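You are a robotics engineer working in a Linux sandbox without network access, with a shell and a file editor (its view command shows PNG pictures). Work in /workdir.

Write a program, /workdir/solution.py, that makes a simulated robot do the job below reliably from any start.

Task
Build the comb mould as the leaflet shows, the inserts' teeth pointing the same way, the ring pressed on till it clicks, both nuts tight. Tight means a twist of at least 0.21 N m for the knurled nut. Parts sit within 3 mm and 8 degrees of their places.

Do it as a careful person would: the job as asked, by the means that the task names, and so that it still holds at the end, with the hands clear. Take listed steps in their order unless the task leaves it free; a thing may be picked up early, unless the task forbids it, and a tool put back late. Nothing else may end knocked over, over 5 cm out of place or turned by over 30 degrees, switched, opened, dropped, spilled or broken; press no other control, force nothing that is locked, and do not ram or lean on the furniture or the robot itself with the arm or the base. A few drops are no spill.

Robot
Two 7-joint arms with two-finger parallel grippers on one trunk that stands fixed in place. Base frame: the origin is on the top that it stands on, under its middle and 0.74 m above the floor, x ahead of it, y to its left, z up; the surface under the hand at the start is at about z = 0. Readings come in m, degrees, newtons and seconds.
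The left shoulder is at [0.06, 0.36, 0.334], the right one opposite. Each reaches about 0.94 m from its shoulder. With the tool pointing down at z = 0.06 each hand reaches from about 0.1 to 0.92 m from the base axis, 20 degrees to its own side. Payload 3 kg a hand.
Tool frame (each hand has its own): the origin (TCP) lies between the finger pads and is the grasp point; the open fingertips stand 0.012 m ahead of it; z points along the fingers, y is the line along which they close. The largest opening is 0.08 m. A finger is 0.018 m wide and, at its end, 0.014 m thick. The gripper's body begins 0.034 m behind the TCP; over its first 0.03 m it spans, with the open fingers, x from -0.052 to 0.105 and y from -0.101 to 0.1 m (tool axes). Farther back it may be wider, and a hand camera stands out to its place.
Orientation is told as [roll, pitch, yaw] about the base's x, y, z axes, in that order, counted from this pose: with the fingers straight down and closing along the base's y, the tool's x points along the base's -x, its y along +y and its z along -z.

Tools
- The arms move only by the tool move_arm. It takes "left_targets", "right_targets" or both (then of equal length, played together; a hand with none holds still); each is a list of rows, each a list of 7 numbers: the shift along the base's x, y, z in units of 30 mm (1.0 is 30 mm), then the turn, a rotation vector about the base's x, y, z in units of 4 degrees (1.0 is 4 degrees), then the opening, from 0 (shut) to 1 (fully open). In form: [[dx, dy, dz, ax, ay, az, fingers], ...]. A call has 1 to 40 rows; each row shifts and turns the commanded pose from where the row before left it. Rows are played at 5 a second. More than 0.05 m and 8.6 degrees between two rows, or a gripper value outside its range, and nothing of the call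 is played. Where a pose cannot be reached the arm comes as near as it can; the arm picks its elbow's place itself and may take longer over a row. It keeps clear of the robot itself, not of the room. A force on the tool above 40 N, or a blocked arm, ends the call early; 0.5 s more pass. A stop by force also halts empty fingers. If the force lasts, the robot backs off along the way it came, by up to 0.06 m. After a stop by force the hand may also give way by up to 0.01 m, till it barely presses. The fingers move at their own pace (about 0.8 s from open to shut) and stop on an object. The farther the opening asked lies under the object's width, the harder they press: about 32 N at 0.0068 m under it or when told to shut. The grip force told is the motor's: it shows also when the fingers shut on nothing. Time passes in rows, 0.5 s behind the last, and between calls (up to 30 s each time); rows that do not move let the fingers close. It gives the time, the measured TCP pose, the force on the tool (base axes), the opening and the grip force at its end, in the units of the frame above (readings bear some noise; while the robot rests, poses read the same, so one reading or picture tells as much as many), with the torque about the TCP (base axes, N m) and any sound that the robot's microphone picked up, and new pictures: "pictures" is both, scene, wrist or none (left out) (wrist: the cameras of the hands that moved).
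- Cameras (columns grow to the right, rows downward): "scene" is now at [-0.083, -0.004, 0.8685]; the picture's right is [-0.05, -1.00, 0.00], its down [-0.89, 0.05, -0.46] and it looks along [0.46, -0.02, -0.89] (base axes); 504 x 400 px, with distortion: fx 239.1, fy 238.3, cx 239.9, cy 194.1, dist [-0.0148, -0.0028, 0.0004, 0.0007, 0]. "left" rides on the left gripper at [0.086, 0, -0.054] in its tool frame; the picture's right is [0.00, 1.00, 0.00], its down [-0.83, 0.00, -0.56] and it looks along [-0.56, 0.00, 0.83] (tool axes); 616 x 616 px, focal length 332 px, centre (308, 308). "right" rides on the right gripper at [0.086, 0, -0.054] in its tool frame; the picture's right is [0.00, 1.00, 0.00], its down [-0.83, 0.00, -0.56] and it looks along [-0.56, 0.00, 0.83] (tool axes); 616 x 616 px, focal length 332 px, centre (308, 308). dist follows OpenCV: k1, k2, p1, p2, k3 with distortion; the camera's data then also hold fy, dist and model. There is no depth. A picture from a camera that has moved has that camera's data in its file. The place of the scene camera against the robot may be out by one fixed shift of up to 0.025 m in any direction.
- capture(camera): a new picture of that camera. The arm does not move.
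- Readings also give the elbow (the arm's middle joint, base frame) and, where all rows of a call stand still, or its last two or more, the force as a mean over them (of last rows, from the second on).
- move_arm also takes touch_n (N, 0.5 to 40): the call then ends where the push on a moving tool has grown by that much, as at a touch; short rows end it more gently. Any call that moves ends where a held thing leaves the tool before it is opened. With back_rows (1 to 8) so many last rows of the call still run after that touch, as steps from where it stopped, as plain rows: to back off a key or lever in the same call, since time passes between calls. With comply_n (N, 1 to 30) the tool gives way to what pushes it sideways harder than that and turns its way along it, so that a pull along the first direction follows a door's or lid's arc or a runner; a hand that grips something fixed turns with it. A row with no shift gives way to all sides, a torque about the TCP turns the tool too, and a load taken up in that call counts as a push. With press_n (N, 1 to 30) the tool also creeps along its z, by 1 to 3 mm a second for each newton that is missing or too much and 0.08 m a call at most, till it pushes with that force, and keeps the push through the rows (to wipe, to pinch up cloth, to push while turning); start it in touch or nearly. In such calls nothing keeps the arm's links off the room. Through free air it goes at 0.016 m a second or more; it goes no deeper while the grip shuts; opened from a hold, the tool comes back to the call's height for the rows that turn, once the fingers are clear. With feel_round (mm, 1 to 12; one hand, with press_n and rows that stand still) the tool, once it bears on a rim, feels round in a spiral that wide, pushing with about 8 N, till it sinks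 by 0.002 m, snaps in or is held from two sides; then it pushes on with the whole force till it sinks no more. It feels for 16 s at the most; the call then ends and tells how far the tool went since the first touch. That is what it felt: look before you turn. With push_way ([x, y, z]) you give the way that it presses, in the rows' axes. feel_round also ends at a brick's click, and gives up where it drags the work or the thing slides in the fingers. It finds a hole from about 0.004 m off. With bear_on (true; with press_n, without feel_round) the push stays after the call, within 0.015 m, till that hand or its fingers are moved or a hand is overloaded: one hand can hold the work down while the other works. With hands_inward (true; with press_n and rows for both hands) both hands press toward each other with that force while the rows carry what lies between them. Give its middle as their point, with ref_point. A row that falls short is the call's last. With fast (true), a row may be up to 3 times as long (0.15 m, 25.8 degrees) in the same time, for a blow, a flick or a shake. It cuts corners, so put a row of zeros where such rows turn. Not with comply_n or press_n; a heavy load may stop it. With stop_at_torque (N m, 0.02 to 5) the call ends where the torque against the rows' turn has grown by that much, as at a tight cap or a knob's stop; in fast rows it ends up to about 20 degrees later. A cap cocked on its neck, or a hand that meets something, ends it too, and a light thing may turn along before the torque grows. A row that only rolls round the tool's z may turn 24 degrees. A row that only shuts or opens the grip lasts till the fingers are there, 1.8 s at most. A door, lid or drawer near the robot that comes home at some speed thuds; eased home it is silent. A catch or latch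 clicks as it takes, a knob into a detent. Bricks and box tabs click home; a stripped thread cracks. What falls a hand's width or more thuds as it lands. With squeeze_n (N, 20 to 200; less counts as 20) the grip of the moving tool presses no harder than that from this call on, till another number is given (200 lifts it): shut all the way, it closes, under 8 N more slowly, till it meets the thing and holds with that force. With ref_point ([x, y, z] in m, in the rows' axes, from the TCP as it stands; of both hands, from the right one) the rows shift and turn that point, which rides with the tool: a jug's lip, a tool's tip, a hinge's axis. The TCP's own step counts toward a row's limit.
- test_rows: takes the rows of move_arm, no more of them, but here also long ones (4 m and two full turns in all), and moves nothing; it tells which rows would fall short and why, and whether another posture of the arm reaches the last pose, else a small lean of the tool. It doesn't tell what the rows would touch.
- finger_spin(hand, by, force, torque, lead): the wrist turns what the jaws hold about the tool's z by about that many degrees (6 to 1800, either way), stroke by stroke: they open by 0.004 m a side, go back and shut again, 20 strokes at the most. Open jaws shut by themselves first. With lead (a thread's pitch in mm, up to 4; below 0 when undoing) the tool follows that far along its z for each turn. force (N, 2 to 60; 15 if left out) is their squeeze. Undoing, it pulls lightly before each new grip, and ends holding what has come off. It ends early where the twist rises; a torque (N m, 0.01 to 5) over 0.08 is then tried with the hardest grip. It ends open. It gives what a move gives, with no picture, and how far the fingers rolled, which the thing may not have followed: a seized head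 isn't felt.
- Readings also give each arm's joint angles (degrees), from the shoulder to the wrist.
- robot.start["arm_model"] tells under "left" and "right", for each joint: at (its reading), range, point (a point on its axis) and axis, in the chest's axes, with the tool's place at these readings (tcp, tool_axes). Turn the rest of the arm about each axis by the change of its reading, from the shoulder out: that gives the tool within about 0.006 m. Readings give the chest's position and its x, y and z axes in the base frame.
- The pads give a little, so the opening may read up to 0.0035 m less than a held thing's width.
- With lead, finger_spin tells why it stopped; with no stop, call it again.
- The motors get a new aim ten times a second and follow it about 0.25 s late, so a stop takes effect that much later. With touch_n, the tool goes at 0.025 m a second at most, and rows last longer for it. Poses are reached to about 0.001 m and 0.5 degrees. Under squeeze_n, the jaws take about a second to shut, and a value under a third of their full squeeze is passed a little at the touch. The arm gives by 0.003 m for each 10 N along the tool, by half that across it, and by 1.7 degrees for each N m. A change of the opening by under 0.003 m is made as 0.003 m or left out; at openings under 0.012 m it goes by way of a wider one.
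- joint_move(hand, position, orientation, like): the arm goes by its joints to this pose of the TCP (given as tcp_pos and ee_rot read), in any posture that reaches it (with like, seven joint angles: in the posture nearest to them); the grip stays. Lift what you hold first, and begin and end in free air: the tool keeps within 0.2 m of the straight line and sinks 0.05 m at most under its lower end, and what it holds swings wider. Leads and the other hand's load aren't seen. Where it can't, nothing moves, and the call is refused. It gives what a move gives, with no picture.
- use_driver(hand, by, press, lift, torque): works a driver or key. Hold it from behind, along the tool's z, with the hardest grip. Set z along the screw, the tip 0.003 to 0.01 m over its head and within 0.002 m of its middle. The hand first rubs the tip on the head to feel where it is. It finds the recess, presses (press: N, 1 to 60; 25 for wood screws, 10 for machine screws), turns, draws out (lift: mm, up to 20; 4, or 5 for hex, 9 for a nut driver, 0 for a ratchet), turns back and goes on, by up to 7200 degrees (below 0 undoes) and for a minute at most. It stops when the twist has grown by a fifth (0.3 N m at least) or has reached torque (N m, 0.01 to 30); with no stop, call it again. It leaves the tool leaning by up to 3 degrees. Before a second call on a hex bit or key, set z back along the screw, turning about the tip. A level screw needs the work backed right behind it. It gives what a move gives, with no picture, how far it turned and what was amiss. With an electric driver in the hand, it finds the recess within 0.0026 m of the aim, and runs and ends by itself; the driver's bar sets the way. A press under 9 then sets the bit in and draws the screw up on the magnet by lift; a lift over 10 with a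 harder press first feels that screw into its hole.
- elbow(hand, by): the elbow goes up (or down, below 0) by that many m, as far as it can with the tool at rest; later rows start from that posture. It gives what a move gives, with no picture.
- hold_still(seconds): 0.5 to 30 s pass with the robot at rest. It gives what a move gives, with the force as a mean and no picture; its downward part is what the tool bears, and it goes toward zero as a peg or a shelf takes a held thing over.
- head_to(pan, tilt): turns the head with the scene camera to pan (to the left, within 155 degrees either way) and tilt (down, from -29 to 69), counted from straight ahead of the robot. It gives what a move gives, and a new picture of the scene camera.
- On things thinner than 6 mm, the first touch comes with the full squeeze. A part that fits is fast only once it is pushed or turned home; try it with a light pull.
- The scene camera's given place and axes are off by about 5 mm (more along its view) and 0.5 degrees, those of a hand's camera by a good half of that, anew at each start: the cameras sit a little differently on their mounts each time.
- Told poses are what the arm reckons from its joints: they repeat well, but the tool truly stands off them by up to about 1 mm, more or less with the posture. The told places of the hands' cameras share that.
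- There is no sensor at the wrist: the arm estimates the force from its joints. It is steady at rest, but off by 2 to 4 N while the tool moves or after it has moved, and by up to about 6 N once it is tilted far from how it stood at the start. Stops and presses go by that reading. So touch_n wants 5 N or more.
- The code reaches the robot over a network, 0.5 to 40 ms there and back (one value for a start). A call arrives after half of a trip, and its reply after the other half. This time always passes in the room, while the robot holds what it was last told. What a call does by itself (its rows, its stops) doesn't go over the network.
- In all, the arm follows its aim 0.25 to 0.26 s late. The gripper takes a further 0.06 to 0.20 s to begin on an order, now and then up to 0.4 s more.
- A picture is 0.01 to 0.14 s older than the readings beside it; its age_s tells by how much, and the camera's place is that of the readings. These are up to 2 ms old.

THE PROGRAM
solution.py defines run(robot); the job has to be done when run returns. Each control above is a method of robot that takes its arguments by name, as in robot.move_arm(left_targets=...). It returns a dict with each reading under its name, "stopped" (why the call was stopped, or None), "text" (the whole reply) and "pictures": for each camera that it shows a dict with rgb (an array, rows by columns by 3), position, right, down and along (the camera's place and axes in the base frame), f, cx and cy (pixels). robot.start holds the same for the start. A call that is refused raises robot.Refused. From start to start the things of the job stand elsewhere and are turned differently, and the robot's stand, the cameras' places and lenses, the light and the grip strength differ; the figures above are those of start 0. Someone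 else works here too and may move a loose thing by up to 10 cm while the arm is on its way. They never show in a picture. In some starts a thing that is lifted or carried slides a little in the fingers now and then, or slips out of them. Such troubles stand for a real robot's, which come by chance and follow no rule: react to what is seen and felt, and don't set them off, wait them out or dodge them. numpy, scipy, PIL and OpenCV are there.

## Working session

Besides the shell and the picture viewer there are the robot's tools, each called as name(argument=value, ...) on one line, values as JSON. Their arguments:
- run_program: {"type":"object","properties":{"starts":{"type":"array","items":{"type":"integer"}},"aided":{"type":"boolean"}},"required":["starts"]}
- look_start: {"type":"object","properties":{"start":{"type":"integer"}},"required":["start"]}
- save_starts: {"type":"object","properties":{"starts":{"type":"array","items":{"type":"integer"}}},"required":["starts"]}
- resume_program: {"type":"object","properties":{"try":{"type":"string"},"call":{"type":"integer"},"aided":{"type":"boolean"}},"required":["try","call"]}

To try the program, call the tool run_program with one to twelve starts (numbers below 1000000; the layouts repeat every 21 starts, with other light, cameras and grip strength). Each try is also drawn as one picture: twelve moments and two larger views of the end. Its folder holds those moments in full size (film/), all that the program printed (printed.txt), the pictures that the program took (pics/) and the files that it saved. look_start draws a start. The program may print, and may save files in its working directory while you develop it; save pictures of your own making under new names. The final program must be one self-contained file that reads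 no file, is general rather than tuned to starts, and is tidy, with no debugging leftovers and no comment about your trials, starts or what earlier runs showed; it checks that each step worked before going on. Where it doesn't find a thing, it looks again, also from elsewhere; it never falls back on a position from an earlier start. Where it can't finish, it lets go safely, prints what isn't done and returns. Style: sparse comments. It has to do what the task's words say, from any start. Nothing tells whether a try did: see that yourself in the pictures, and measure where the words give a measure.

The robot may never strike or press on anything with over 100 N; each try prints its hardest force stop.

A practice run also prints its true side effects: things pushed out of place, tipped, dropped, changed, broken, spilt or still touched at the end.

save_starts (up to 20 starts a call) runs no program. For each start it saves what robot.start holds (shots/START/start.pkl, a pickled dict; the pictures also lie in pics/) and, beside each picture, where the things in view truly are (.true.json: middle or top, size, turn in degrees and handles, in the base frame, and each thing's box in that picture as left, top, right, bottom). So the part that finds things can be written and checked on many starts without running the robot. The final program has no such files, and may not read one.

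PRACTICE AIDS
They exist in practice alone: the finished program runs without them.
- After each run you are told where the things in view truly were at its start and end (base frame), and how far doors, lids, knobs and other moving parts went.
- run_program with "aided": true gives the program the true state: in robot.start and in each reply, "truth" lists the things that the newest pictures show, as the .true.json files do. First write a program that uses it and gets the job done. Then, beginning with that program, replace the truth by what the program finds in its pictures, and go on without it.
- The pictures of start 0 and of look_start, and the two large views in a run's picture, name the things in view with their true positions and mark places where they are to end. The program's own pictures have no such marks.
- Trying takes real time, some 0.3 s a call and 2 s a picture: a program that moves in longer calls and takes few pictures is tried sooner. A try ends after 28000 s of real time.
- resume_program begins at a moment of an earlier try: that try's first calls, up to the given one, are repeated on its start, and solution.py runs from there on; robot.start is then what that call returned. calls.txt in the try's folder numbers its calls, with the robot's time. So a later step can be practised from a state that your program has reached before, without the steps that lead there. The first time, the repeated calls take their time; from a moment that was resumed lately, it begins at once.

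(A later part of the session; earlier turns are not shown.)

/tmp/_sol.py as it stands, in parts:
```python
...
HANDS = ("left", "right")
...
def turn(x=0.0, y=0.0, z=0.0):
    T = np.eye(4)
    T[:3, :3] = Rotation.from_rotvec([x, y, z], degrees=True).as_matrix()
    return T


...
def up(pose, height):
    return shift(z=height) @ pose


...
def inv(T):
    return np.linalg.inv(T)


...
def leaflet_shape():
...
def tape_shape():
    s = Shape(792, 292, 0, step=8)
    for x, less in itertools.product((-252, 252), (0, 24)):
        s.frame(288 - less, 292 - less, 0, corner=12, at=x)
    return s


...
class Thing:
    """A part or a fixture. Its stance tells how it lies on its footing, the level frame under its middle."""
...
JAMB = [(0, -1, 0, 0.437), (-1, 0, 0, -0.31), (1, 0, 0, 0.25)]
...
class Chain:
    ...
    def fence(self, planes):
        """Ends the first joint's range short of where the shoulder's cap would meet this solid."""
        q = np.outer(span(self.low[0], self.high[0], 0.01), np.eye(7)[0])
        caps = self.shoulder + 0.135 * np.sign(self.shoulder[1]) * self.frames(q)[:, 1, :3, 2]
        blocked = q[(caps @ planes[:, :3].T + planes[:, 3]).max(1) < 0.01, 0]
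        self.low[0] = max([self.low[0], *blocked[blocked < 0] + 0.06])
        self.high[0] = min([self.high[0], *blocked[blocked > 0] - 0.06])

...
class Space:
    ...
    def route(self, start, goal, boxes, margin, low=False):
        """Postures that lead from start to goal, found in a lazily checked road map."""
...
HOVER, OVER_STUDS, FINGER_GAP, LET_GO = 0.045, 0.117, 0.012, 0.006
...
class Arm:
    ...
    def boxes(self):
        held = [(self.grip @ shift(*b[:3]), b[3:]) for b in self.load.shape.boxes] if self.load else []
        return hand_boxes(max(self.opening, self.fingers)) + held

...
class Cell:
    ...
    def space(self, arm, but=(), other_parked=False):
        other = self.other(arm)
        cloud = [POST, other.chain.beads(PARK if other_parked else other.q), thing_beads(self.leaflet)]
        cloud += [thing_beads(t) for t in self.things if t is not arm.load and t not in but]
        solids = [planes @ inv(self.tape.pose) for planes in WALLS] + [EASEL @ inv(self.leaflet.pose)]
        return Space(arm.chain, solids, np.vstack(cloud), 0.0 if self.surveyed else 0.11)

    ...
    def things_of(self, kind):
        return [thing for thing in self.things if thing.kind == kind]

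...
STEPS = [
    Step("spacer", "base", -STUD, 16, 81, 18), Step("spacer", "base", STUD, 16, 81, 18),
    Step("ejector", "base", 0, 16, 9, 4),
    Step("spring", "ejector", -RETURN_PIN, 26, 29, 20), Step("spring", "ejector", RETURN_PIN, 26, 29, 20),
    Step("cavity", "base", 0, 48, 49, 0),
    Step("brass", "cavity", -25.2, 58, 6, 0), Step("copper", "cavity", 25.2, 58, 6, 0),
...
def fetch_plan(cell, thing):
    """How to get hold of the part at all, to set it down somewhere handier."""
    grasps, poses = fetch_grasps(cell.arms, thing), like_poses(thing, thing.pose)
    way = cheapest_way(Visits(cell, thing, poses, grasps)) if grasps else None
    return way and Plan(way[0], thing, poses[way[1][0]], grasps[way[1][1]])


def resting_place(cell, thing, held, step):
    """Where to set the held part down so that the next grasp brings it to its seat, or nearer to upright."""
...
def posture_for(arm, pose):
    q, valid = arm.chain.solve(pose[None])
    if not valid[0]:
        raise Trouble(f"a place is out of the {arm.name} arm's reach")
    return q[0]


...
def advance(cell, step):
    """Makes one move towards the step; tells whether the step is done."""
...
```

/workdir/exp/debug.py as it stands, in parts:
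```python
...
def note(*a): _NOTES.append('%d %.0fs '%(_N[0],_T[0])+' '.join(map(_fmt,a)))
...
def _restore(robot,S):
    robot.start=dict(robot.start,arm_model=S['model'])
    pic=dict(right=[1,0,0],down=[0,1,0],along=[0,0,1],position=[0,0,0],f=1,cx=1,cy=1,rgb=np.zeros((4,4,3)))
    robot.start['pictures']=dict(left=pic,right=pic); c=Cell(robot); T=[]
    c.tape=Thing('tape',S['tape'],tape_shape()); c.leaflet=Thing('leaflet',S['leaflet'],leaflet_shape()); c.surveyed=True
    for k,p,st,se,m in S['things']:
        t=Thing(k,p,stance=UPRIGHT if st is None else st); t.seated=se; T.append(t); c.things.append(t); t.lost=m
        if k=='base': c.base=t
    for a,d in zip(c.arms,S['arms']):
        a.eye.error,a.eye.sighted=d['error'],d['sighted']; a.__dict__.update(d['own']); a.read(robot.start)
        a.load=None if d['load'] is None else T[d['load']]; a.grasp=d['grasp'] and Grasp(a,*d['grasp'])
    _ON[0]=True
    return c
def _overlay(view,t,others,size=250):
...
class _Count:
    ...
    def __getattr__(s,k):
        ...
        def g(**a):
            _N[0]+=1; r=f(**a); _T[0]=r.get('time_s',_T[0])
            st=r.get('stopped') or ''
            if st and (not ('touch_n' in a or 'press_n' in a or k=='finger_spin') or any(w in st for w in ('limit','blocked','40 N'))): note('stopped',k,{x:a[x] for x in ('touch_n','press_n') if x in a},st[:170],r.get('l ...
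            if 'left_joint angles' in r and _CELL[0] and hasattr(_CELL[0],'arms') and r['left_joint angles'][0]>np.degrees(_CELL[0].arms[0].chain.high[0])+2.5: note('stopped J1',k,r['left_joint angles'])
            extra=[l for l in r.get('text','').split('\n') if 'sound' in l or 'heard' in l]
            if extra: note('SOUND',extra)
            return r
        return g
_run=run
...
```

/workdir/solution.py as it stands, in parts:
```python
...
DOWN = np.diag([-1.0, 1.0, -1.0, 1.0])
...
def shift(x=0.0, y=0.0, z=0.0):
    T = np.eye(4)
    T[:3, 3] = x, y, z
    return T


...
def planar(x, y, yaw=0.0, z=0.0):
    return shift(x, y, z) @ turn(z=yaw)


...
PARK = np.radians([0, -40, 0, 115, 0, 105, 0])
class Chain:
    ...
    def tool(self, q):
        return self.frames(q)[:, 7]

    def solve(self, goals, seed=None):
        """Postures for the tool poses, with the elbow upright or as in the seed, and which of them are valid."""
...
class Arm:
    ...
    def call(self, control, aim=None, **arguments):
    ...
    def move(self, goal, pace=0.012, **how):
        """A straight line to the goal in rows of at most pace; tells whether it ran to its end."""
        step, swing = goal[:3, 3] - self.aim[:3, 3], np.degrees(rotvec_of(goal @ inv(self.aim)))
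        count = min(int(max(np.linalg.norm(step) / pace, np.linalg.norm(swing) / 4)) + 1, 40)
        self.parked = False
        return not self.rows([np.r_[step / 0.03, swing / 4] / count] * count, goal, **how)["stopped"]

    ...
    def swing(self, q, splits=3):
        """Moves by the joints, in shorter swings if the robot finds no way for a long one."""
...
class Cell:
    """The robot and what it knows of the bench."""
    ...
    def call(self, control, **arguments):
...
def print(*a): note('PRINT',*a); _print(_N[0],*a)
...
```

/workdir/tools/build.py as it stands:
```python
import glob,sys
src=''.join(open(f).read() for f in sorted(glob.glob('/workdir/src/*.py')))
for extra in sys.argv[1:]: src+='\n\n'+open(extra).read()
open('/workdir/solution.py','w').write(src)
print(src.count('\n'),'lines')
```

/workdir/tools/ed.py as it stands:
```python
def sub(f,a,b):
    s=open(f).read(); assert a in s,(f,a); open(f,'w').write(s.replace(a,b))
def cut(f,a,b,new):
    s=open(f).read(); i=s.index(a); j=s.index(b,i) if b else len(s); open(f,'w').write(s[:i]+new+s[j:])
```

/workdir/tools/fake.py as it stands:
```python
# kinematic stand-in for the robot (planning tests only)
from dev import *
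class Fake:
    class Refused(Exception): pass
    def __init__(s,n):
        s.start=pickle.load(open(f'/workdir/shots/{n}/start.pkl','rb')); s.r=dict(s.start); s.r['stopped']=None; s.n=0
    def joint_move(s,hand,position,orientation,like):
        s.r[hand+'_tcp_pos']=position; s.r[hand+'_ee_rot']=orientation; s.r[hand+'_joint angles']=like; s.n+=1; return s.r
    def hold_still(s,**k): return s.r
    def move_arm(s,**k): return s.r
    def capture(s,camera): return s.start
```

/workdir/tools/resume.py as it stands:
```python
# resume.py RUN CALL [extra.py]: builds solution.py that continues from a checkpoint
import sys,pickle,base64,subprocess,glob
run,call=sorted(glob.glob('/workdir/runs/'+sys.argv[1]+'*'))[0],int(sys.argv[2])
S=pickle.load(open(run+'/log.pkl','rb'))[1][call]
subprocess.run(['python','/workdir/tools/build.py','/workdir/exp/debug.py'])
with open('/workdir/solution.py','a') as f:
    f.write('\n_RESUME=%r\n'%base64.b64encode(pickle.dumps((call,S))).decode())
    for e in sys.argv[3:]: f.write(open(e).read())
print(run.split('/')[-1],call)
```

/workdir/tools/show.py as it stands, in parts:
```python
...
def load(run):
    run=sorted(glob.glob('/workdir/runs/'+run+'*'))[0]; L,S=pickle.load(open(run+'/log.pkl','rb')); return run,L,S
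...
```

```bash
cd /workdir; grep -n "stopped\|==\|PRINT" runs/036_start77/notes.txt | head -16 | cut -c1-330; echo; grep -n "stopped\|== \(ejec\|bush\)" runs/036_start101/notes.txt | head -16 | cut -c1-330;  echo; grep -n "stopped" runs/036_start80/notes.txt | cut -c1-330
```

```text
16:62 90s == spacer ('direct', 'right', 3.2, np.float64(0.0), 28)
29:96 164s == spacer ('direct', 'right', 3.4, np.float64(0.0), 28)
41:130 208s == ejector ('direct', 'left', 4.0, np.float64(0.0), 0)
43:140 224s stopped J1 move_arm [22.7, 58.2, 48.1, 104.3, -59.6, 47.2, -43.0]
44:141 225s stopped J1 move_arm [22.7, 58.1, 48.1, 104.4, -59.6, 47.1, -43.0]
48:153 241s stopped J1 move_arm [23.3, 23.8, 12.7, 138.4, -16.0, 18.8, 55.6]
49:154 242s stopped J1 hold_still [23.3, 23.7, 12.7, 138.5, -16.0, 18.8, 55.6]
52:156 244s stopped J1 move_arm [23.4, 24.0, 12.6, 138.4, -16.1, 18.6, 55.7]
53:157 246s stopped J1 move_arm [24.4, 26.1, 11.4, 137.6, -17.1, 17.3, 56.5]
55:158 248s stopped J1 move_arm [24.4, 26.1, 11.4, 137.7, -17.0, 17.2, 56.4]
56:162 254s stopped J1 joint_move [21.4, 15.9, 18.4, 128.8, -8.4, 36.2, 51.4]
57:163 255s stopped J1 hold_still [21.4, 15.9, 18.4, 128.8, -8.4, 36.2, 51.4]
62:167 258s == spring ('direct', 'left', 7.0, np.float64(0.018000000000000002), 0)
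63:168 262s PRINT Trying again: no free way for the left arm.
65:168 262s == spring ('direct', 'left', 6.9, np.float64(0.018000000000000002), 0)
67:173 273s stopped J1 move_arm [21.2, 9.6, 44.2, 164.8, -38.5, 10.4, -94.4]

42:136 212s == ejector ('fetch', 'left', 2.6, None, 25)
45:151 238s stopped joint_move {} stopped (left hand): the arm was blocked (upper arm on something outside); the commanded pose is now the measured one [27.8, 29.1, 44.5, 135.6, -40.8, 26.3, -1.4] [0.0, -40.1, 0.0, 115.1, 0.0, 105.0, 0.2]
46:151 238s stopped J1 joint_move [27.8, 29.1, 44.5, 135.6, -40.8, 26.3, -1.4]
47:151 238s PRINT Trying again: stopped (left hand): the arm was blocked (upper arm on something outside); the commanded pose is now the measured one.
48:152 238s stopped move_arm {} stopped in row 2 (left hand): the arm was blocked (upper arm on something outside); the commanded pose is now the measured one [27.6, 28.7, 44.8, 135.8, -40.3, 26.4, -1.2] [0.0, -40.1, 0.0, 115.1, 0.0, 105.0, 0.2]
49:152 238s stopped J1 move_arm [27.6, 28.7, 44.8, 135.8, -40.3, 26.4, -1.2]
50:152 238s PRINT Trying again: the left arm was stopped.
51:153 239s stopped J1 move_arm [24.8, 26.2, 48.4, 136.7, -36.9, 27.8, -3.4]
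54:159 251s == ejector ('direct', 'right', 2.4, np.float64(0.0), 0)
143:383 509s == bush ('direct', 'right', 3.2, np.float64(0.0), 0)
155:416 544s == bush ('fetch', 'left', 2.5, None, 14)
156:419 559s stopped J1 joint_move [20.7, -15.1, 28.5, 120.7, 2.0, 58.6, -159.1]
159:430 574s stopped joint_move {} stopped (left hand): the arm was blocked (upper arm on something outside); the commanded pose is now the measured one [27.8, 67.1, -2.1, 55.7, -13.0, 48.3, -121.5] [0.2, -40.0, -0.1, 115.1, -0.1, 104.8, 0.1]
160:430 574s stopped J1 joint_move [27.8, 67.1, -2.1, 55.7, -13.0, 48.3, -121.5]
161:430 574s PRINT Trying again: stopped (left hand): the arm was blocked (upper arm on something outside); the commanded pose is now the measured one.
162:431 575s stopped move_arm {} stopped in row 1 (left hand): the arm was blocked (upper arm on something outside); the commanded pose is now the measured one [27.7, 67.1, -2.0, 55.7, -13.0, 48.3, -121.5] [0.2, -40.0, -0.1, 115.1, -0.1, 104.8, 0.1]

1:20 35s stopped J1 joint_move [23.5, -7.8, 12.4, 142.2, 2.7, 45.5, 93.7]
2:21 36s stopped J1 hold_still [23.5, -7.7, 12.3, 142.2, 2.7, 45.5, 93.7]
49:149 238s stopped joint_move {} stopped (left hand): the arm was blocked (upper arm on something outside); the commanded pose is now the measured one [27.5, 29.0, 44.4, 135.8, -37.8, 24.6, -15.1] [0.1, -40.0, -0.1, 115.0, 0.1, 104.8, -0.2]
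50:149 238s stopped J1 joint_move [27.5, 29.0, 44.4, 135.8, -37.8, 24.6, -15.1]
51:149 238s PRINT Trying again: stopped (left hand): the arm was blocked (upper arm on something outside); the commanded pose is now the measured one.
52:150 239s stopped move_arm {} stopped in row 2 (left hand): the arm was blocked (upper arm on something outside); the commanded pose is now the measured one [27.3, 28.9, 44.6, 136.0, -37.8, 24.5, -15.3] [0.1, -40.0, -0.1, 115.0, 0.1, 104.8, -0.2]
53:150 239s stopped J1 move_arm [27.3, 28.9, 44.6, 136.0, -37.8, 24.5, -15.3]
54:150 239s PRINT Trying again: the left arm was stopped.
55:151 240s stopped J1 move_arm [24.1, 26.4, 48.6, 136.8, -34.3, 26.2, -17.6]
56:153 245s stopped joint_move {} stopped (left hand): the arm was blocked; the commanded pose is now the measured one [27.7, 32.2, 36.2, 116.0, -17.7, 38.0, 35.7] [0.1, -40.0, -0.1, 115.0, 0.1, 104.8, -0.2]
57:153 245s stopped J1 joint_move [27.7, 32.2, 36.2, 116.0, -17.7, 38.0, 35.7]
58:153 245s PRINT Trying again: stopped (left hand): the arm was blocked; the commanded pose is now the measured one.
```

View /workdir/runs/036_start77/film.png

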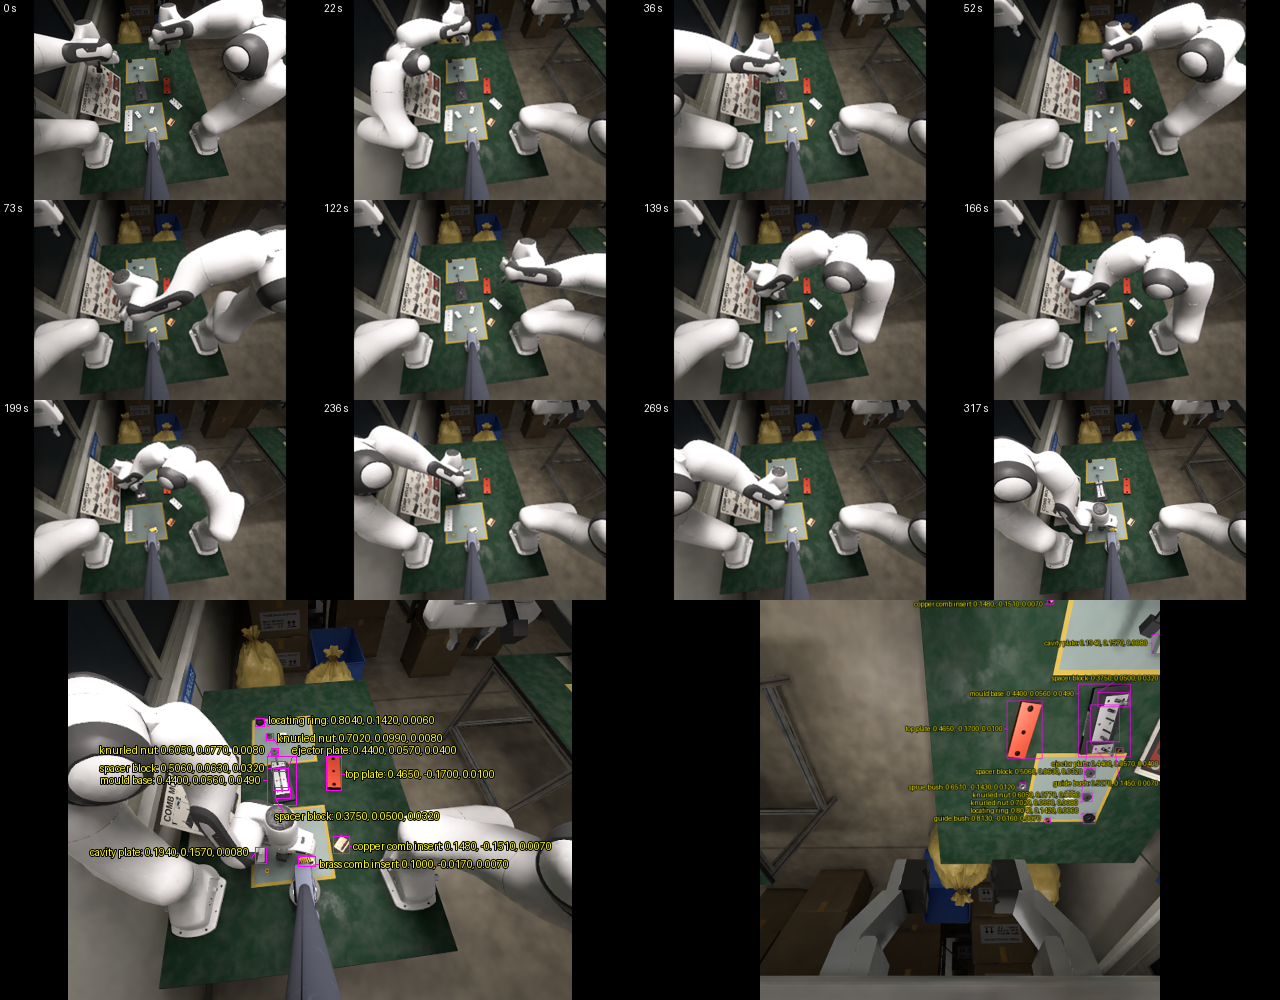

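```bash
cd /workdir && cat > exp/null.py <<'E'
import pickle
def run(robot):
    c=Cell(robot); a=c.arms[0]; out=[]
    def jm(q):
        q=np.radians(q); pose=a.chain.tool(q)[0]
        ang=Rotation.from_matrix((pose@DOWN)[:3,:3]).as_euler("xyz",degrees=True); q0=a.q.copy()
        try: r=a.call("joint_move",pose,hand=a.name,position=pose[:3,3].tolist(),orientation=ang.tolist(),like=np.degrees(q).tolist())
        except Trouble as t: print(t); return False
        out.append(('jm',q0,q,a.q.copy(),r['time_s'],r['text'])); return True
    def mv(d):
        q0=a.q.copy(); g=shift(*d)@a.aim; a.move(g); out.append(('mv',q0,g,a.q.copy(),0,''))
    c.arms[1].swing(PARK)
    for x,y in ((.45,.05),(.3,-.05),(.65,.05),(.25,.1),(.75,.15)):
        for j1 in (19,10,0):
            pose=planar(x,y,-20,.3)@DOWN
            a.chain.high[0]=np.radians(j1)
            q,ok=a.chain.solve(pose[None])
            if not ok[0]: continue
            if jm(np.degrees(q[0])):
                jm(np.degrees(q[0])); mv((0,0,-.1)); mv((0,0,.1)); mv((0,0,0)); 
    pickle.dump(out,open('null.pkl','wb'))
E
python tools/build.py exp/null.py; sed -i 's/^def run(robot):\n    cell/XX/' solution.py; echo "def note(*a): pass" >> solution.py
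```

```text
1986 lines
```

run_program(starts=[1], aided=true)

```text
start 1: the program ran to its end; ended at 114 s after 76 calls; force stops 0; side effects: none; picture: runs/037_start1/film.png
truly, at the start (base frame, m): mould base middle [0.493, 0.016, 0.049], turned -91.0 degrees; ejector plate middle [0.197, -0.231, 0.024], turned -110.0 degrees; spacer block middle [0.171, 0.084, 0.016], turned 0.0 degrees; return spring middle [0.603, -0.048, 0.011], turned -18.0 degrees; spacer block middle [0.381, -0.09, 0.016], turned -105.0 degrees; return spring middle [0.625, 0.069, 0.011], turned -111.0 degrees; cavity plate middle [0.315, 0.012, 0.008], turned -14.0 degrees; brass comb insert middle [0.506, -0.211, 0.007], turned -122.0 degrees; copper comb insert middle [0.249, -0.131, 0.007], turned 174.0 degrees; guide bush middle [0.635, 0.118, 0.007], turned 82.0 degrees; guide bush middle [0.477, 0.194, 0.007], turned 87.0 degrees; top plate middle [0.815, 0.302, 0.01], turned 39.0 degrees; sprue bush middle [0.85, 0.003, 0.012], turned -11.0 degrees; locating ring middle [0.841, 0.099, 0.006], turned 152.0 degrees; knurled nut middle [0.712, 0.037, 0.008], turned -25.0 degrees; knurled nut middle [0.753, -0.073, 0.008], turned 35.0 degrees
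truly, at the end (base frame, m): mould base middle [0.493, 0.016, 0.049], turned -91.0 degrees; ejector plate middle [0.197, -0.231, 0.024], turned -110.0 degrees; spacer block middle [0.171, 0.084, 0.016], turned 0.0 degrees; return spring middle [0.603, -0.048, 0.011], turned -18.0 degrees; spacer block middle [0.381, -0.09, 0.016], turned -105.0 degrees; return spring middle [0.625, 0.069, 0.011], turned -111.0 degrees; cavity plate middle [0.315, 0.012, 0.008], turned -14.0 degrees; brass comb insert middle [0.506, -0.211, 0.007], turned -122.0 degrees; copper comb insert middle [0.249, -0.131, 0.007], turned 174.0 degrees; guide bush middle [0.635, 0.118, 0.007], turned 82.0 degrees; guide bush middle [0.477, 0.194, 0.007], turned 87.0 degrees; top plate middle [0.815, 0.302, 0.01], turned 39.0 degrees; sprue bush middle [0.85, 0.003, 0.012], turned -11.0 degrees; locating ring middle [0.841, 0.099, 0.006], turned 152.0 degrees; knurled nut middle [0.712, 0.037, 0.008], turned -25.0 degrees; knurled nut middle [0.753, -0.073, 0.008], turned 35.0 degrees
```

```bash
cd /workdir/tools && python - <<'E'
from fake import *
np.set_printoptions(precision=1,suppress=True,linewidth=170)
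O=pickle.load(open('/workdir/runs/037_start1/null.pkl','rb'))
c=Cell(Fake(1)); ch=c.arms[0].chain
for k,q0,g,q,t,txt in O:
    if k=='jm': print('jm from',np.degrees(q0[[0,2]]),'asked',np.degrees(g),'got-asked',np.degrees(q-g))
    else: print('   mv d',np.degrees(q-q0))
print(O[0][5])
E
```

```text
jm from [6.1 6.6] asked [ 18.7  -6.7  19.4 130.9   2.7  55.4  16.4] got-asked [-0.7 -0.1  0.8  0.1 -0.2 -0.1  0.1]
jm from [18.  20.2] asked [ 18.7  -6.7  19.4 130.9   2.7  55.4  16.4] got-asked [-0.7 -0.1  0.8  0.2 -0.1 -0.2  0.1]
   mv d [  0.    9.8   0.3   5.7  -4.5 -14.9   3.4]
   mv d [ 0.  -9.7 -0.4 -5.9  4.8 15.2 -3.7]
   mv d [0. 0. 0. 0. 0. 0. 0.]
jm from [18.  20.1] asked [  9.5  -7.2  28.4 130.9   4.1  55.5  15.4] got-asked [ 1.3  0.1 -1.3  0.  -0.1  0.1  0. ]
jm from [10.8 27.1] asked [  9.5  -7.2  28.4 130.9   4.1  55.5  15.4] got-asked [ 1.3  0.1 -1.3  0.  -0.1  0.1  0. ]
   mv d [  0.2  10.4   0.3   5.7  -6.2 -14.9   4.6]
   mv d [  0.2 -10.3  -0.7  -5.8   6.1  14.9  -4.6]
   mv d [0. 0. 0. 0. 0. 0. 0.]
jm from [11.2 26.7] asked [ -0.7  -8.1  38.4 130.9   6.1  55.6  13.9] got-asked [ 3.9  0.5 -3.9 -0.1 -0.8  0.1  0.5]
jm from [ 3.2 34.5] asked [ -0.7  -8.1  38.4 130.9   6.1  55.6  13.9] got-asked [ 3.9  0.5 -3.9 -0.1 -0.8  0.1  0.5]
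   mv d [  0.3  11.1   0.4   5.8  -8.3 -15.    6.1]
   mv d [  0.5 -11.2  -1.1  -5.7   8.2  14.9  -6. ]
   mv d [0.  0.1 0.  0.  0.  0.  0. ]
jm from [ 4.  33.8] asked [ 18.  -13.4  40.3 135.   10.5  55.8  31.6] got-asked [ 0.4  0.2 -0.3 -0.  -0.2 -0.1  0.1]
jm from [18.4 40. ] asked [ 18.  -13.4  40.3 135.   10.5  55.8  31.6] got-asked [ 0.4  0.2 -0.3 -0.  -0.1  0.   0.1]
   mv d [ -1.4  12.3   2.7   6.1  -9.3 -16.2   7.1]
   mv d [  1.9 -12.4  -3.2  -6.1   9.2  16.2  -7.1]
   mv d [-0.1  0.   0.1  0.   0.   0.   0. ]
jm from [18.8 39.6] asked [  8.8 -15.7  49.1 134.9  14.2  56.4  28.8] got-asked [ 1.9  0.5 -1.9 -0.1 -0.7 -0.   0.5]
jm from [10.7 47.2] asked [  8.8 -15.7  49.1 134.9  14.2  56.4  28.8] got-asked [ 1.9  0.5 -1.9  0.  -0.7 -0.   0.5]
   mv d [ -2.6  14.2   4.5   6.1 -12.2 -16.8   9.4]
   mv d [  1.  -14.7  -2.9  -6.1  12.9  16.8 -10. ]
   mv d [-0.1  0.1  0.   0.   0.   0.1  0.1]
jm from [ 9.  48.8] asked [ -1.4 -19.8  58.3 134.5  19.9  57.8  24.5] got-asked [-0.8 -0.4  0.7 -0.1  0.6  0.3 -0.6]
jm from [-2.2 59. ] asked [ -1.4 -19.8  58.3 134.5  19.9  57.8  24.5] got-asked [ 0.6  0.3 -0.5 -0.  -0.3  0.   0.1]
   mv d [ -8.6  18.   11.4   6.5 -17.2 -18.2  13.3]
   mv d [  7.9 -18.3 -10.7  -6.6  17.6  18.3 -13.6]
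   mv d [-0.1  0.   0.   0.   0.   0.   0. ]
jm from [-1.6 58.5] asked [19.  22.5 10.3 92.9 -4.3 65.  10.3] got-asked [ 0.1 -0.  -0.1  0.1 -0.1 -0.1  0.1]
jm from [19.1 10.2] asked [19.  22.5 10.3 92.9 -4.3 65.  10.3] got-asked [ 0.1 -0.  -0.1  0.1 -0.1 -0.1  0.1]
   mv d [  0.4   6.2  -0.7   5.8  -1.4 -11.9   1. ]
   mv d [-0.4 -6.3  0.7 -5.7  1.4 11.8 -0.9]
   mv d [ 0.   0.   0.  -0.1  0.   0.   0. ]
jm from [19.1 10.2] asked [10.  23.5 21.  92.8 -9.  65.4 13.2] got-asked [ 2.6 -0.5 -3.2  0.2  1.3 -0.2 -0.7]
jm from [12.6 17.8] asked [10.  23.5 21.  92.8 -9.  65.4 13.2] got-asked [ 2.7 -0.5 -3.2  0.2  1.3 -0.3 -0.8]
   mv d [ -1.1   6.6   0.7   5.7  -3.7 -11.6   2.3]
   mv d [-0.5 -6.4  1.2 -5.7  2.9 11.7 -1.8]
   mv d [ 0.   0.1  0.  -0.1 -0.1  0.   0. ]
jm from [11.1 19.7] asked [  0.   25.7  33.2  92.6 -15.   66.2  16.7] got-asked [-0.5  0.   0.7  0.2 -0.5 -0.   0.4]
jm from [-0.5 33.9] asked [  0.   25.7  33.2  92.6 -15.   66.2  16.7] got-asked [-0.5  0.   0.6  0.1 -0.4 -0.   0.3]
   mv d [  2.    6.5  -3.3   5.5  -4.  -11.3   2.5]
   mv d [-0.8 -6.8  1.9 -5.4  4.7 11.1 -2.8]
   mv d [0. 0. 0. 0. 0. 0. 0.]
jm from [ 0.7 32.4] asked [ 19.  -47.   33.6 158.9  26.4  65.4  11.7] got-asked [ 1.2  0.4 -1.   0.1 -1.  -0.6  0.6]
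jm from [20.2 32.6] asked [ 19.  -47.   33.6 158.9  26.4  65.4  11.7] got-asked [ 1.2  0.5 -1.   0.1 -1.  -0.5  0.6]
   mv d [ -0.1  13.1   7.4   7.8   4.8 -20.7  -0.2]
   mv d [  0.1 -13.2  -7.3  -7.8  -4.8  20.7   0.2]
   mv d [0.  0.1 0.  0.  0.  0.  0. ]
jm from [20.2 32.7] asked [ 10.  -51.9  41.4 158.1  33.7  69.4   5.3] got-asked [ 0.4  0.1 -0.2  0.1 -0.3 -0.2  0.1]
jm from [10.4 41.2] asked [ 10.  -51.9  41.4 158.1  33.7  69.4   5.3] got-asked [ 0.5  0.1 -0.3  0.1 -0.3 -0.3  0.1]
   mv d [ -1.3  12.1  11.3   7.5   8.  -19.6  -1.4]
   mv d [  1.4 -12.2 -11.4  -7.4  -8.   19.7   1.4]
   mv d [-0.1  0.1  0.1 -0.1 -0.1 -0.1  0. ]
jm from [10.5 41.1] asked [ -0.9 -60.6  49.6 156.8  42.9  76.8  -2.9] got-asked [-1.6 -1.6  0.9 -0.3  1.4  1.6 -1.3]
jm from [-2.5 50.5] asked [ -0.9 -60.6  49.6 156.8  42.9  76.8  -2.9] got-asked [ 0.6  0.6 -0.5  0.  -0.4 -0.3  0.4]
   mv d [ -1.2   9.2  14.3   7.1  11.3 -17.1  -2.3]
   mv d [  1.5  -8.9 -14.5  -7.1 -11.6  16.8   2.5]
   mv d [-0.1  0.   0.   0.   0.   0.   0. ]
jm from [-0.1 48.9] asked [16.9 33.5  0.  75.3  0.  71.3 -3.1] got-asked [-0.8  0.1  1.2 -0.2 -0.7  0.1  0.3]
jm from [16.1  1.2] asked [16.9 33.5  0.  75.3  0.  71.3 -3.1] got-asked [-0.8 -0.1  1.2  0.1 -0.7 -0.2  0.3]
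   mv d [ -0.1   4.9   0.1   6.8  -0.3 -11.7   0.1]
   mv d [-0.2 -5.   0.2 -6.6  0.1 11.7  0. ]
   mv d [ 0.   0.   0.  -0.1  0.   0.   0. ]
jm from [15.8  1.5] asked [10.  33.8  9.6 75.2 -5.6 71.4 -0.2] got-asked [ 0.5 -0.1 -0.7  0.2  0.3 -0.1 -0.3]
jm from [10.5  8.9] asked [10.  33.8  9.6 75.2 -5.6 71.4 -0.2] got-asked [ 0.5 -0.1 -0.7  0.2  0.4 -0.1 -0.3]
   mv d [  0.1   4.9  -0.6   6.9  -0.8 -11.8   0.5]
   mv d [ 0.  -5.   0.4 -6.8  0.9 11.8 -0.6]
   mv d [ 0.1  0.   0.  -0.1  0.   0.   0. ]
jm from [10.7  8.7] asked [  0.   35.6  23.8  75.  -14.2  72.4   4.1] got-asked [-0.1  0.1  0.2 -0.2 -0.3  0.2  0. ]
jm from [-0.1 24. ] asked [  0.   35.6  23.8  75.  -14.2  72.4   4.1] got-asked [-0.1 -0.1  0.1  0.  -0.3 -0.2  0. ]
   mv d [  0.4   4.7  -2.    7.2  -1.8 -11.6   1.3]
   mv d [ 0.3 -5.1  0.9 -6.7  2.6 11.3 -1.6]
   mv d [0. 0. 0. 0. 0. 0. 0.]
time_s: 3.4
left_tcp_pos: [0.4499, 0.0498, 0.3002]
left_ee_rot: [0.2, -0.2, -20.1]
left_force: [-0.1, -0.3, -0.9]
left_ft_torque: [-0.03, 0.04, -0.11]
left_opening: 0.08
left_gripper_force: 0.0
left_joint angles: [18.0, -6.8, 20.2, 131.0, 2.5, 55.3, 16.5]
left_elbow: [0.089, 0.321, 0.657]
right_tcp_pos: [0.3578, -0.3601, 0.6012]
right_ee_rot: [0.2, 0.0, -0.2]
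right_force: [-0.4, -1.2, -0.2]
right_ft_torque: [0.26, 0.0, -0.09]
right_opening: 0.08
right_gripper_force: 0.1
right_joint angles: [0.0, -39.9, -0.1, 115.0, 0.2, 105.0, 0.2]
right_elbow: [-0.08, -0.3602, 0.629]
chest position: [-0.0, -0.0001, 0.334]
chest axes: [[1.0, -0.0001, 0.0], [0.0001, 1.0, 0.0], [0.0, 0.0, 1.0]]
head pan, tilt: [-1.2, 57.9]
```

```bash
cd /workdir/tools && sed -n 415,432p ../runs/036_start101/calls.txt | cut -c1-200; grep -n "^4[123][0-9] " ../runs/036_start101/notes.txt | cut -c1-200 | head; cat > t_tmp.py <<'E'
from t_plan import *
import _sol
np.set_printoptions(precision=1,suppress=True,linewidth=170)
def restore(run,call,s):
    S=pickle.load(open(f'/workdir/runs/{run}/log.pkl','rb'))[1][call]
    r=Fake(s); r.start['arm_model']=S['model']; c=Cell(r)
    c.tape=Thing('tape',S['tape'],tape_shape()); c.leaflet=Thing('leaflet',S['leaflet'],leaflet_shape()); c.surveyed=True
    for k,p,st,se,m in S['things']:
        t=Thing(k,p,stance=st); t.seated=se; t.lost=m; c.things.append(t)
        if k=='base': c.base=t
    for a in c.arms: a.chain.fence(JAMB@inv(c.tape.pose)); a.q=PARK.copy()
    return c,STEPS[S['step']]
if __name__=='__main__':
  for run,call,kind in (('036_start101',416,'bush'),('036_start101',136,'ejector')):
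    c,step=restore(run,call,17)
    th=[t for t in c.things_of(kind) if not t.seated][0]
    p=fetch_plan(c,th); a=p.grasp.arm; th.pose=p.pose
    qa=posture_for(a,up(p.pose,HOVER)@p.grasp.tool); g=p.grasp._replace(side=0)
    place=resting_place(c,th,g,step); qb=posture_for(a,up(place,HOVER)@g.tool)
    print(np.degrees(qa),np.degrees(qb),place[:3,3]*1e3)
    a.load,a.grip,a.grasp=th,inv(g.tool),g
    way=c.space(a).route(qa,qb,a.boxes(),0.015,low=True)
    prev=qa
    for w in way:
        T=a.chain.tool(np.linspace(prev,w,9)); print(np.degrees(w),T[:,2,3]*1e3); prev=w
E
python t_tmp.py
```

```text
415 544.2 s hold_still
416 544.2 s capture
417 547.9 s joint_move
418 549.2 s move_arm
419 558.8 s joint_move
420 561.4 s joint_move
421 562.5 s hold_still
422 562.5 s capture
423 564.2 s joint_move
424 565.2 s hold_still
425 565.2 s capture
426 566.1 s move_arm
427 568.5 s move_arm
428 569.9 s move_arm
429 571.2 s move_arm
430 574.4 s joint_move
431 575.2 s move_arm
432 576.8 s move_arm
151:416 544s base 0.82 (0.2 0.0 0.0|0.0 0.0 0.0)
152:416 544s seen 0.70
153:416 544s SEAT True (-0.0 -0.3 -0.0|-0.5 0.2 -180.0)
154:416 544s checkpoint bush
155:416 544s == bush ('fetch', 'left', 2.5, None, 14)
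156:419 559s stopped J1 joint_move [20.7, -15.1, 28.5, 120.7, 2.0, 58.6, -159.1]
157:425 565s see bush 0.80 [843.   54.1   0.9]
158:428 570s held 15.2 16
159:430 574s stopped joint_move {} stopped (left hand): the arm was blocked (upper arm on something outside); the commanded pose is now the measured one [27.8, 67.1, -2.1, 55.7, -13.0, 48.3, -121.5] [
160:430 574s stopped J1 joint_move [27.8, 67.1, -2.1, 55.7, -13.0, 48.3, -121.5]
[ 15.9  66.2   6.6  62.3  34.8  28.4 112.3] [ 10.6  37.4  30.8 119.   36.2  29.1  63.2] [470.2 -64.6   0. ]
[ 10.6  37.4  30.8 119.   36.2  29.1  63.2] [63.4 57.4 54.  52.9 53.7 55.8 58.4 61.1 63. ]
[  11.9   58.7   61.5  130.  -105.7   30.8 -127.9] [ 11.2  39.8  53.8 134.  -16.8  34.2  76.3] [ 155.9 -104.9    0. ]
[ 18.6  38.7  53.5 134.4 -64.9  20.8 -85.7] [62.8 63.  64.  65.8 68.2 71.4 75.3 79.9 85.2]
[ 16.9  32.3  52.9 135.6 -18.   31.4  11.8] [85.2 84.3 83.6 83.2 82.9 83.  83.5 84.4 85.7]
[ 11.2  39.8  53.8 134.  -16.8  34.2  76.3] [85.7 82.7 79.8 76.9 74.1 71.4 68.7 66.2 63.7]
```

```bash
cd /workdir/tools && python - <<'E'
from ed import *
f='/workdir/exp/debug.py'
sub(f,"""            st=r.get('stopped') or ''
""","""            st=r.get('stopped') or ''
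            if k=='joint_move':
                got=np.array(r[a['hand']+'_joint angles'])
                if np.abs(got-a['like']).max()>7: note('stopped DEVIATES',a['hand'],'from',_Q.get(a['hand']),'asked',np.array(a['like']),'got',got)
            for h in HANDS:
                if h+'_joint angles' in r: _Q[h]=np.array(r[h+'_joint angles'])
""")
sub(f,"_T=[0]\n","_T=[0]; _Q={}\n")
sub(f,"    _ON[0]=True\n    return c","    for a in c.arms: a.chain.fence(JAMB@inv(c.tape.pose))\n    _ON[0]=True\n    return c")
E
cat > ../exp/one.py <<'E'
def _experiment(cell,S):
    for i in range(2):
        try: advance(cell,STEPS[S['step']])
        except Trouble as t: print(t); break
E
python resume.py 036_start101 416 ../exp/one.py
```

```text
2055 lines
036_start101 416
```

resume_program(try="runs/036_start101", call=416)

```text
start 101: the program ran to its end; ended at 619 s after 54 calls; force stops 0; side effects: none; picture: runs/038_start101/film.png
truly, at the start (base frame, m): mould base middle [0.317, -0.024, 0.049], turned -87.0 degrees; ejector plate middle [0.106, -0.204, 0.024], turned 82.0 degrees; spacer block middle [0.191, 0.031, 0.016], turned 41.0 degrees; return spring middle [0.633, -0.078, 0.011], turned 55.0 degrees; spacer block middle [0.117, -0.06, 0.016], turned -118.0 degrees; return spring middle [0.519, 0.144, 0.011], turned 180.0 degrees; cavity plate middle [0.203, 0.137, 0.008], turned 12.0 degrees; brass comb insert middle [0.214, -0.256, 0.007], turned 139.0 degrees; copper comb insert middle [0.416, 0.073, 0.007], turned -98.0 degrees; guide bush middle [0.843, 0.054, 0.007], turned 97.0 degrees; guide bush middle [0.458, -0.102, 0.007], turned -92.0 degrees; top plate middle [0.691, 0.177, 0.01], turned 64.0 degrees; sprue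 bush middle [0.438, 0.183, 0.012], turned 104.0 degrees; locating ring middle [0.515, 0.05, 0.006], turned 32.0 degrees; knurled nut middle [0.763, 0.029, 0.008], turned 111.0 degrees; knurled nut middle [0.64, -0.143, 0.008], turned 113.0 degrees
truly, at the end (base frame, m): mould base middle [0.317, -0.024, 0.049], turned -87.0 degrees; ejector plate middle [0.317, -0.024, 0.04], turned 93.0 degrees; spacer block middle [0.321, -0.09, 0.032], turned 93.0 degrees; spacer block middle [0.312, 0.042, 0.032], turned -87.0 degrees; cavity plate middle [0.317, -0.024, 0.056], turned -87.0 degrees; brass comb insert middle [0.316, 0.001, 0.065], turned -87.0 degrees; copper comb insert middle [0.318, -0.049, 0.065], turned -87.0 degrees; guide bush middle [0.321, -0.09, 0.071], turned 52.0 degrees; top plate middle [0.691, 0.177, 0.01], turned 64.0 degrees; sprue bush middle [0.438, 0.183, 0.012], turned 104.0 degrees; locating ring middle [0.515, 0.05, 0.006], turned 32.0 degrees; knurled nut middle [0.763, 0.029, 0.008], turned 111.0 degrees; leaflet middle [0.4, 0.326, 0.133], turned 2.0 degrees
done ['top', 'sta', 'nut', 'rin', 'nut', 'spr'] []
real s 64
```

```bash
cd /workdir && cut -c1-260 runs/038*/notes.txt
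```

```text
416 0s checkpoint bush
416 0s == bush ('fetch', 'left', 2.4, None, 34)
425 563s see bush 0.79 [843.1  54.1   0.9]
428 567s held 15.2 16
432 575s put down 0.946 [470.2 -64.6   0. ]
434 578s checkpoint bush
434 578s == bush ('direct', 'right', 2.8, np.float64(0.0), 0)
443 590s see bush 0.79 [470.5 -63.5  -0.3]
446 594s held 15 16
453 600s base 0.79 (-0.3 0.2 0.1|0.0 0.0 -0.0)
453 600s grip 0.67  (-0.5 0.1 -0.3|-0.0 -0.1 -0.0)
457 603s base 0.80 (0.1 0.0 0.1|0.0 0.0 0.0)
457 603s grip 0.67  (-0.5 0.1 -0.3|0.0 -0.2 -0.0)
459 607s down [-0.1  0.4 14.5] [-2.3 -2.8 -3. ]
460 610s down [-0.7  0.4 -0.6] [-1.  -3.2  2.6]
470 619s base 0.83 (0.1 -0.0 -0.1|0.0 0.0 0.0)
470 619s seen 0.73
470 619s SEAT True (0.1 0.3 -0.1|-0.1 -0.5 -179.6)
```

```bash
cd /workdir && cat > exp/null.py <<'E'
import pickle
def note(*a): pass
def run(robot):
    c=Cell(robot); a=c.arms[0]; out=[]; rng=np.random.default_rng(1)
    def jm(q):
        pose=a.chain.tool(q)[0]
        ang=Rotation.from_matrix((pose@DOWN)[:3,:3]).as_euler("xyz",degrees=True); q0=a.q.copy()
        try: r=a.call("joint_move",pose,hand=a.name,position=pose[:3,3].tolist(),orientation=ang.tolist(),like=np.degrees(q).tolist())
        except Trouble as t: out.append(('ref',q0,q,q0,0,str(t))); return False
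        out.append(('jm',q0,q,a.q.copy(),r['time_s'],r['stopped'])); return True
    c.arms[1].swing(PARK)
    a.chain.high[0]=np.radians(19)
    while len(out)<250:
        x,y=rng.uniform(.25,.86),rng.uniform(-.15,.1)
        pose=planar(x,y,rng.uniform(0,360),rng.uniform(.2,.24))@turn(y=rng.choice([0,15,25,-15]))@DOWN
        q,ok=a.chain.solve(pose[None])
        if ok[0]: jm(q[0])
    pickle.dump(out,open('null.pkl','wb'))
E
python tools/build.py exp/null.py
```

```text
1983 lines
```

run_program(starts=[1], aided=true)

```text
start 1: the program ran to its end; ended at 827 s after 251 calls; force stops 0; side effects: none; picture: runs/039_start1/film.png
truly, at the start (base frame, m): mould base middle [0.493, 0.016, 0.049], turned -91.0 degrees; ejector plate middle [0.197, -0.231, 0.024], turned -110.0 degrees; spacer block middle [0.171, 0.084, 0.016], turned 0.0 degrees; return spring middle [0.603, -0.048, 0.011], turned -18.0 degrees; spacer block middle [0.381, -0.09, 0.016], turned -105.0 degrees; return spring middle [0.625, 0.069, 0.011], turned -111.0 degrees; cavity plate middle [0.315, 0.012, 0.008], turned -14.0 degrees; brass comb insert middle [0.506, -0.211, 0.007], turned -122.0 degrees; copper comb insert middle [0.249, -0.131, 0.007], turned 174.0 degrees; guide bush middle [0.635, 0.118, 0.007], turned 82.0 degrees; guide bush middle [0.477, 0.194, 0.007], turned 87.0 degrees; top plate middle [0.815, 0.302, 0.01], turned 39.0 degrees; sprue bush middle [0.85, 0.003, 0.012], turned -11.0 degrees; locating ring middle [0.841, 0.099, 0.006], turned 152.0 degrees; knurled nut middle [0.712, 0.037, 0.008], turned -25.0 degrees; knurled nut middle [0.753, -0.073, 0.008], turned 35.0 degrees
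truly, at the end (base frame, m): mould base middle [0.493, 0.016, 0.049], turned -91.0 degrees; ejector plate middle [0.197, -0.231, 0.024], turned -110.0 degrees; spacer block middle [0.171, 0.084, 0.016], turned 0.0 degrees; return spring middle [0.603, -0.048, 0.011], turned -18.0 degrees; spacer block middle [0.381, -0.09, 0.016], turned -105.0 degrees; return spring middle [0.625, 0.069, 0.011], turned -111.0 degrees; cavity plate middle [0.315, 0.012, 0.008], turned -14.0 degrees; brass comb insert middle [0.506, -0.211, 0.007], turned -122.0 degrees; copper comb insert middle [0.249, -0.131, 0.007], turned 174.0 degrees; guide bush middle [0.635, 0.118, 0.007], turned 82.0 degrees; guide bush middle [0.477, 0.194, 0.007], turned 87.0 degrees; top plate middle [0.815, 0.302, 0.01], turned 39.0 degrees; sprue bush middle [0.85, 0.003, 0.012], turned -11.0 degrees; locating ring middle [0.841, 0.099, 0.006], turned 152.0 degrees; knurled nut middle [0.712, 0.037, 0.008], turned -25.0 degrees; knurled nut middle [0.753, -0.073, 0.008], turned 35.0 degrees
```

```bash
cd /workdir/tools && python - <<'E'
from fake import *
np.set_printoptions(precision=0,suppress=True,linewidth=170)
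O=pickle.load(open('/workdir/runs/039_start1/null.pkl','rb'))
c=Cell(Fake(1)); ch=c.arms[0].chain
D=[]
for k,q0,g,q,t,txt in O:
    d=np.degrees(q-g); D.append(d[0])
    if k=='ref': print('ref',np.degrees(q0),np.degrees(g),txt[:100])
    elif abs(d).max()>6: 
        T=ch.tool(np.linspace(q0,g,20)); print(np.degrees(q0),np.degrees(g),'d',d,'sink %.0f'%(1e3*(T[[0,-1],2,3].min()-T[:,2,3].min())),txt)
print(np.percentile(D,[1,5,25,50,75,95,99]))
E
```

```text
[ 19.  10.  10. 120.  -2.  50.  82.] [  19.    3.   15.  138.   -2.   24. -177.] d [-10.   0.   9.   0.  -1.  -0.   1.] sink 0 None
[  16.    3.   25.  145.   -0.    7. -183.] [ 12.   1.  44. 135.  19.  63.  34.] d [ 16.  -0. -16.  -0.   0.   0.   0.] sink 17 None
[  15.   26.   12.  101.   10.   58. -113.] [  18.   -0.   44.  134.    4.   60. -168.] d [ 8. -0. -8.  0. -0. -0.  0.] sink 0 None
[ 20.  40.  25.  81. -17.  63.  84.] [  19.   -3.   14.  152.    9.    5. -190.] d [-6. -0.  6. -0.  4.  0. -3.] sink 0 None
[ 20.   4.  21. 135.  -2.  41.  55.] [  19.    3.   21.  135.   -1.   42. -186.] d [-7.  0.  7.  0. -0.  0.  0.] sink 0 None
[ 16.  10.  18. 124.  -4.  47. -62.] [ 19.  -4.  26. 141.   2.  43. 115.] d [ 6.  0. -6.  0. -0. -0.  1.] sink 0 None
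[ 17.  14.  30. 124.  27.  35.  96.] [  15.    1.   16.  131.   14.   57. -134.] d [-8.  0.  8.  0. -0. -0.  0.] sink 0 None
[  19.   22.   24.  114.  -46.   34. -106.] [ 19.   2.  38. 133. -18.  53. -53.] d [ 7. -0. -7. -0.  0.  0. -0.] sink 0 None
[-7. -4. -1.  0.  1.  4.  7.]
```

```bash
cd /workdir/tools && python - <<'E'
from fake import *
np.set_printoptions(precision=1,suppress=True,linewidth=170)
O=pickle.load(open('/workdir/runs/039_start1/null.pkl','rb'))
A=np.degrees([[*g,(q-g)[0]] for k,q0,g,q,t,txt in O if k=='jm'])
for lo,hi in ((-60,-15),(-15,-5),(-5,5),(5,15),(15,30),(30,50),(50,90)):
    m=(A[:,1]>lo)&(A[:,1]<=hi)
    if m.any(): print(lo,hi,m.sum(),A[m,7].std().round(1),np.sort(A[m,7])[[0,-1]])
E
python t_why.py 2>&1 | tail -3; sed -n 1,30p t_why.py
```

```text
-60 -15 14 1.4 [-2.   2.4]
-15 -5 18 1.9 [-1.8  4.5]
-5 5 29 5.3 [-9.5 15.6]
5 15 50 2.4 [-4.8  4.2]
15 30 70 1.4 [-3.2  3.2]
30 50 48 0.8 [-1.7  1.9]
50 90 21 1.0 [-1.6  2.2]
   r t52 s0 78 [(('top8', 'h5'), -5), (('own', 'h1'), -4), (('own', 'h6'), 1)]
   l t52 s0 33 [(('top8', 'h5'), -6), (('oped', 'h6'), -1), (('oped', 'h0'), 6)]
   r t52 s0 33 [(('top8', 'h5'), -6), (('own', 'h6'), -1), (('own', 'h0'), 6)]
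from t_plan import *
def rooms(c,arm,q,opening,th):
    F=arm.chain.frames(q); out={}
    other=c.other(arm)
    clouds=dict(post=POST,oped=other.chain.pedestal,oarm=other.chain.beads(PARK)[len(other.chain.pedestal):],own=arm.chain.pedestal,leaf=thing_beads(c.leaflet))
    for t in c.things:
        if t is not th: clouds[t.kind+str(id(t)%10)]=thing_beads(t)
    for n,cl in clouds.items():
        for k,(a,b,r) in enumerate(arm.chain.capsules(F)):
            if k>=(7 if n=='own' else 2): out[n,'c%d'%k]=(segment_distance(a,b,cl[:,:3])-cl[:,3]).min()-r
        for k,(T,h) in enumerate(hand_boxes(opening)):
            out[n,'h%d'%k]=(box_distance(F[:,7]@T,h,cl[:,:3])-cl[:,3]).min()
    return [(k,round(float(v)*1e3)) for k,v in sorted(out.items(),key=lambda x:x[1])[:3]]
def why(s,kind,xy,top=8):
    c=setup(s); th=min([t for t in c.things if t.kind==kind],key=lambda t:np.linalg.norm(t.pose[:2,3]-xy))
    print(s,kind,th.pose[:2,3]*1e3,round(yaw_of(th.pose)))
    G=[g for g in grasps_for(c.arms,th,True) if not g.side]; P=like_poses(th,th.pose); V=Visits(c,th,P,G); R=[]
    for k in np.argwhere(np.isfinite(V.cost)):
        k=tuple(k); g=V.grasps[k[-1]]
        r=rooms(c,g.arm,V.q[k],opening_for(g),th)
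        R.append((r[0][1],name(g),round(yaw_of(V.tools[k]@DOWN)),r))
    for r in sorted(R,key=lambda r:-r[0])[:top]: print('  ',*r[1:])
    return c,th
if __name__=='__main__':
    why(0,'copper',(.143,.202)); why(10,'ring',(.15,-.28))
```

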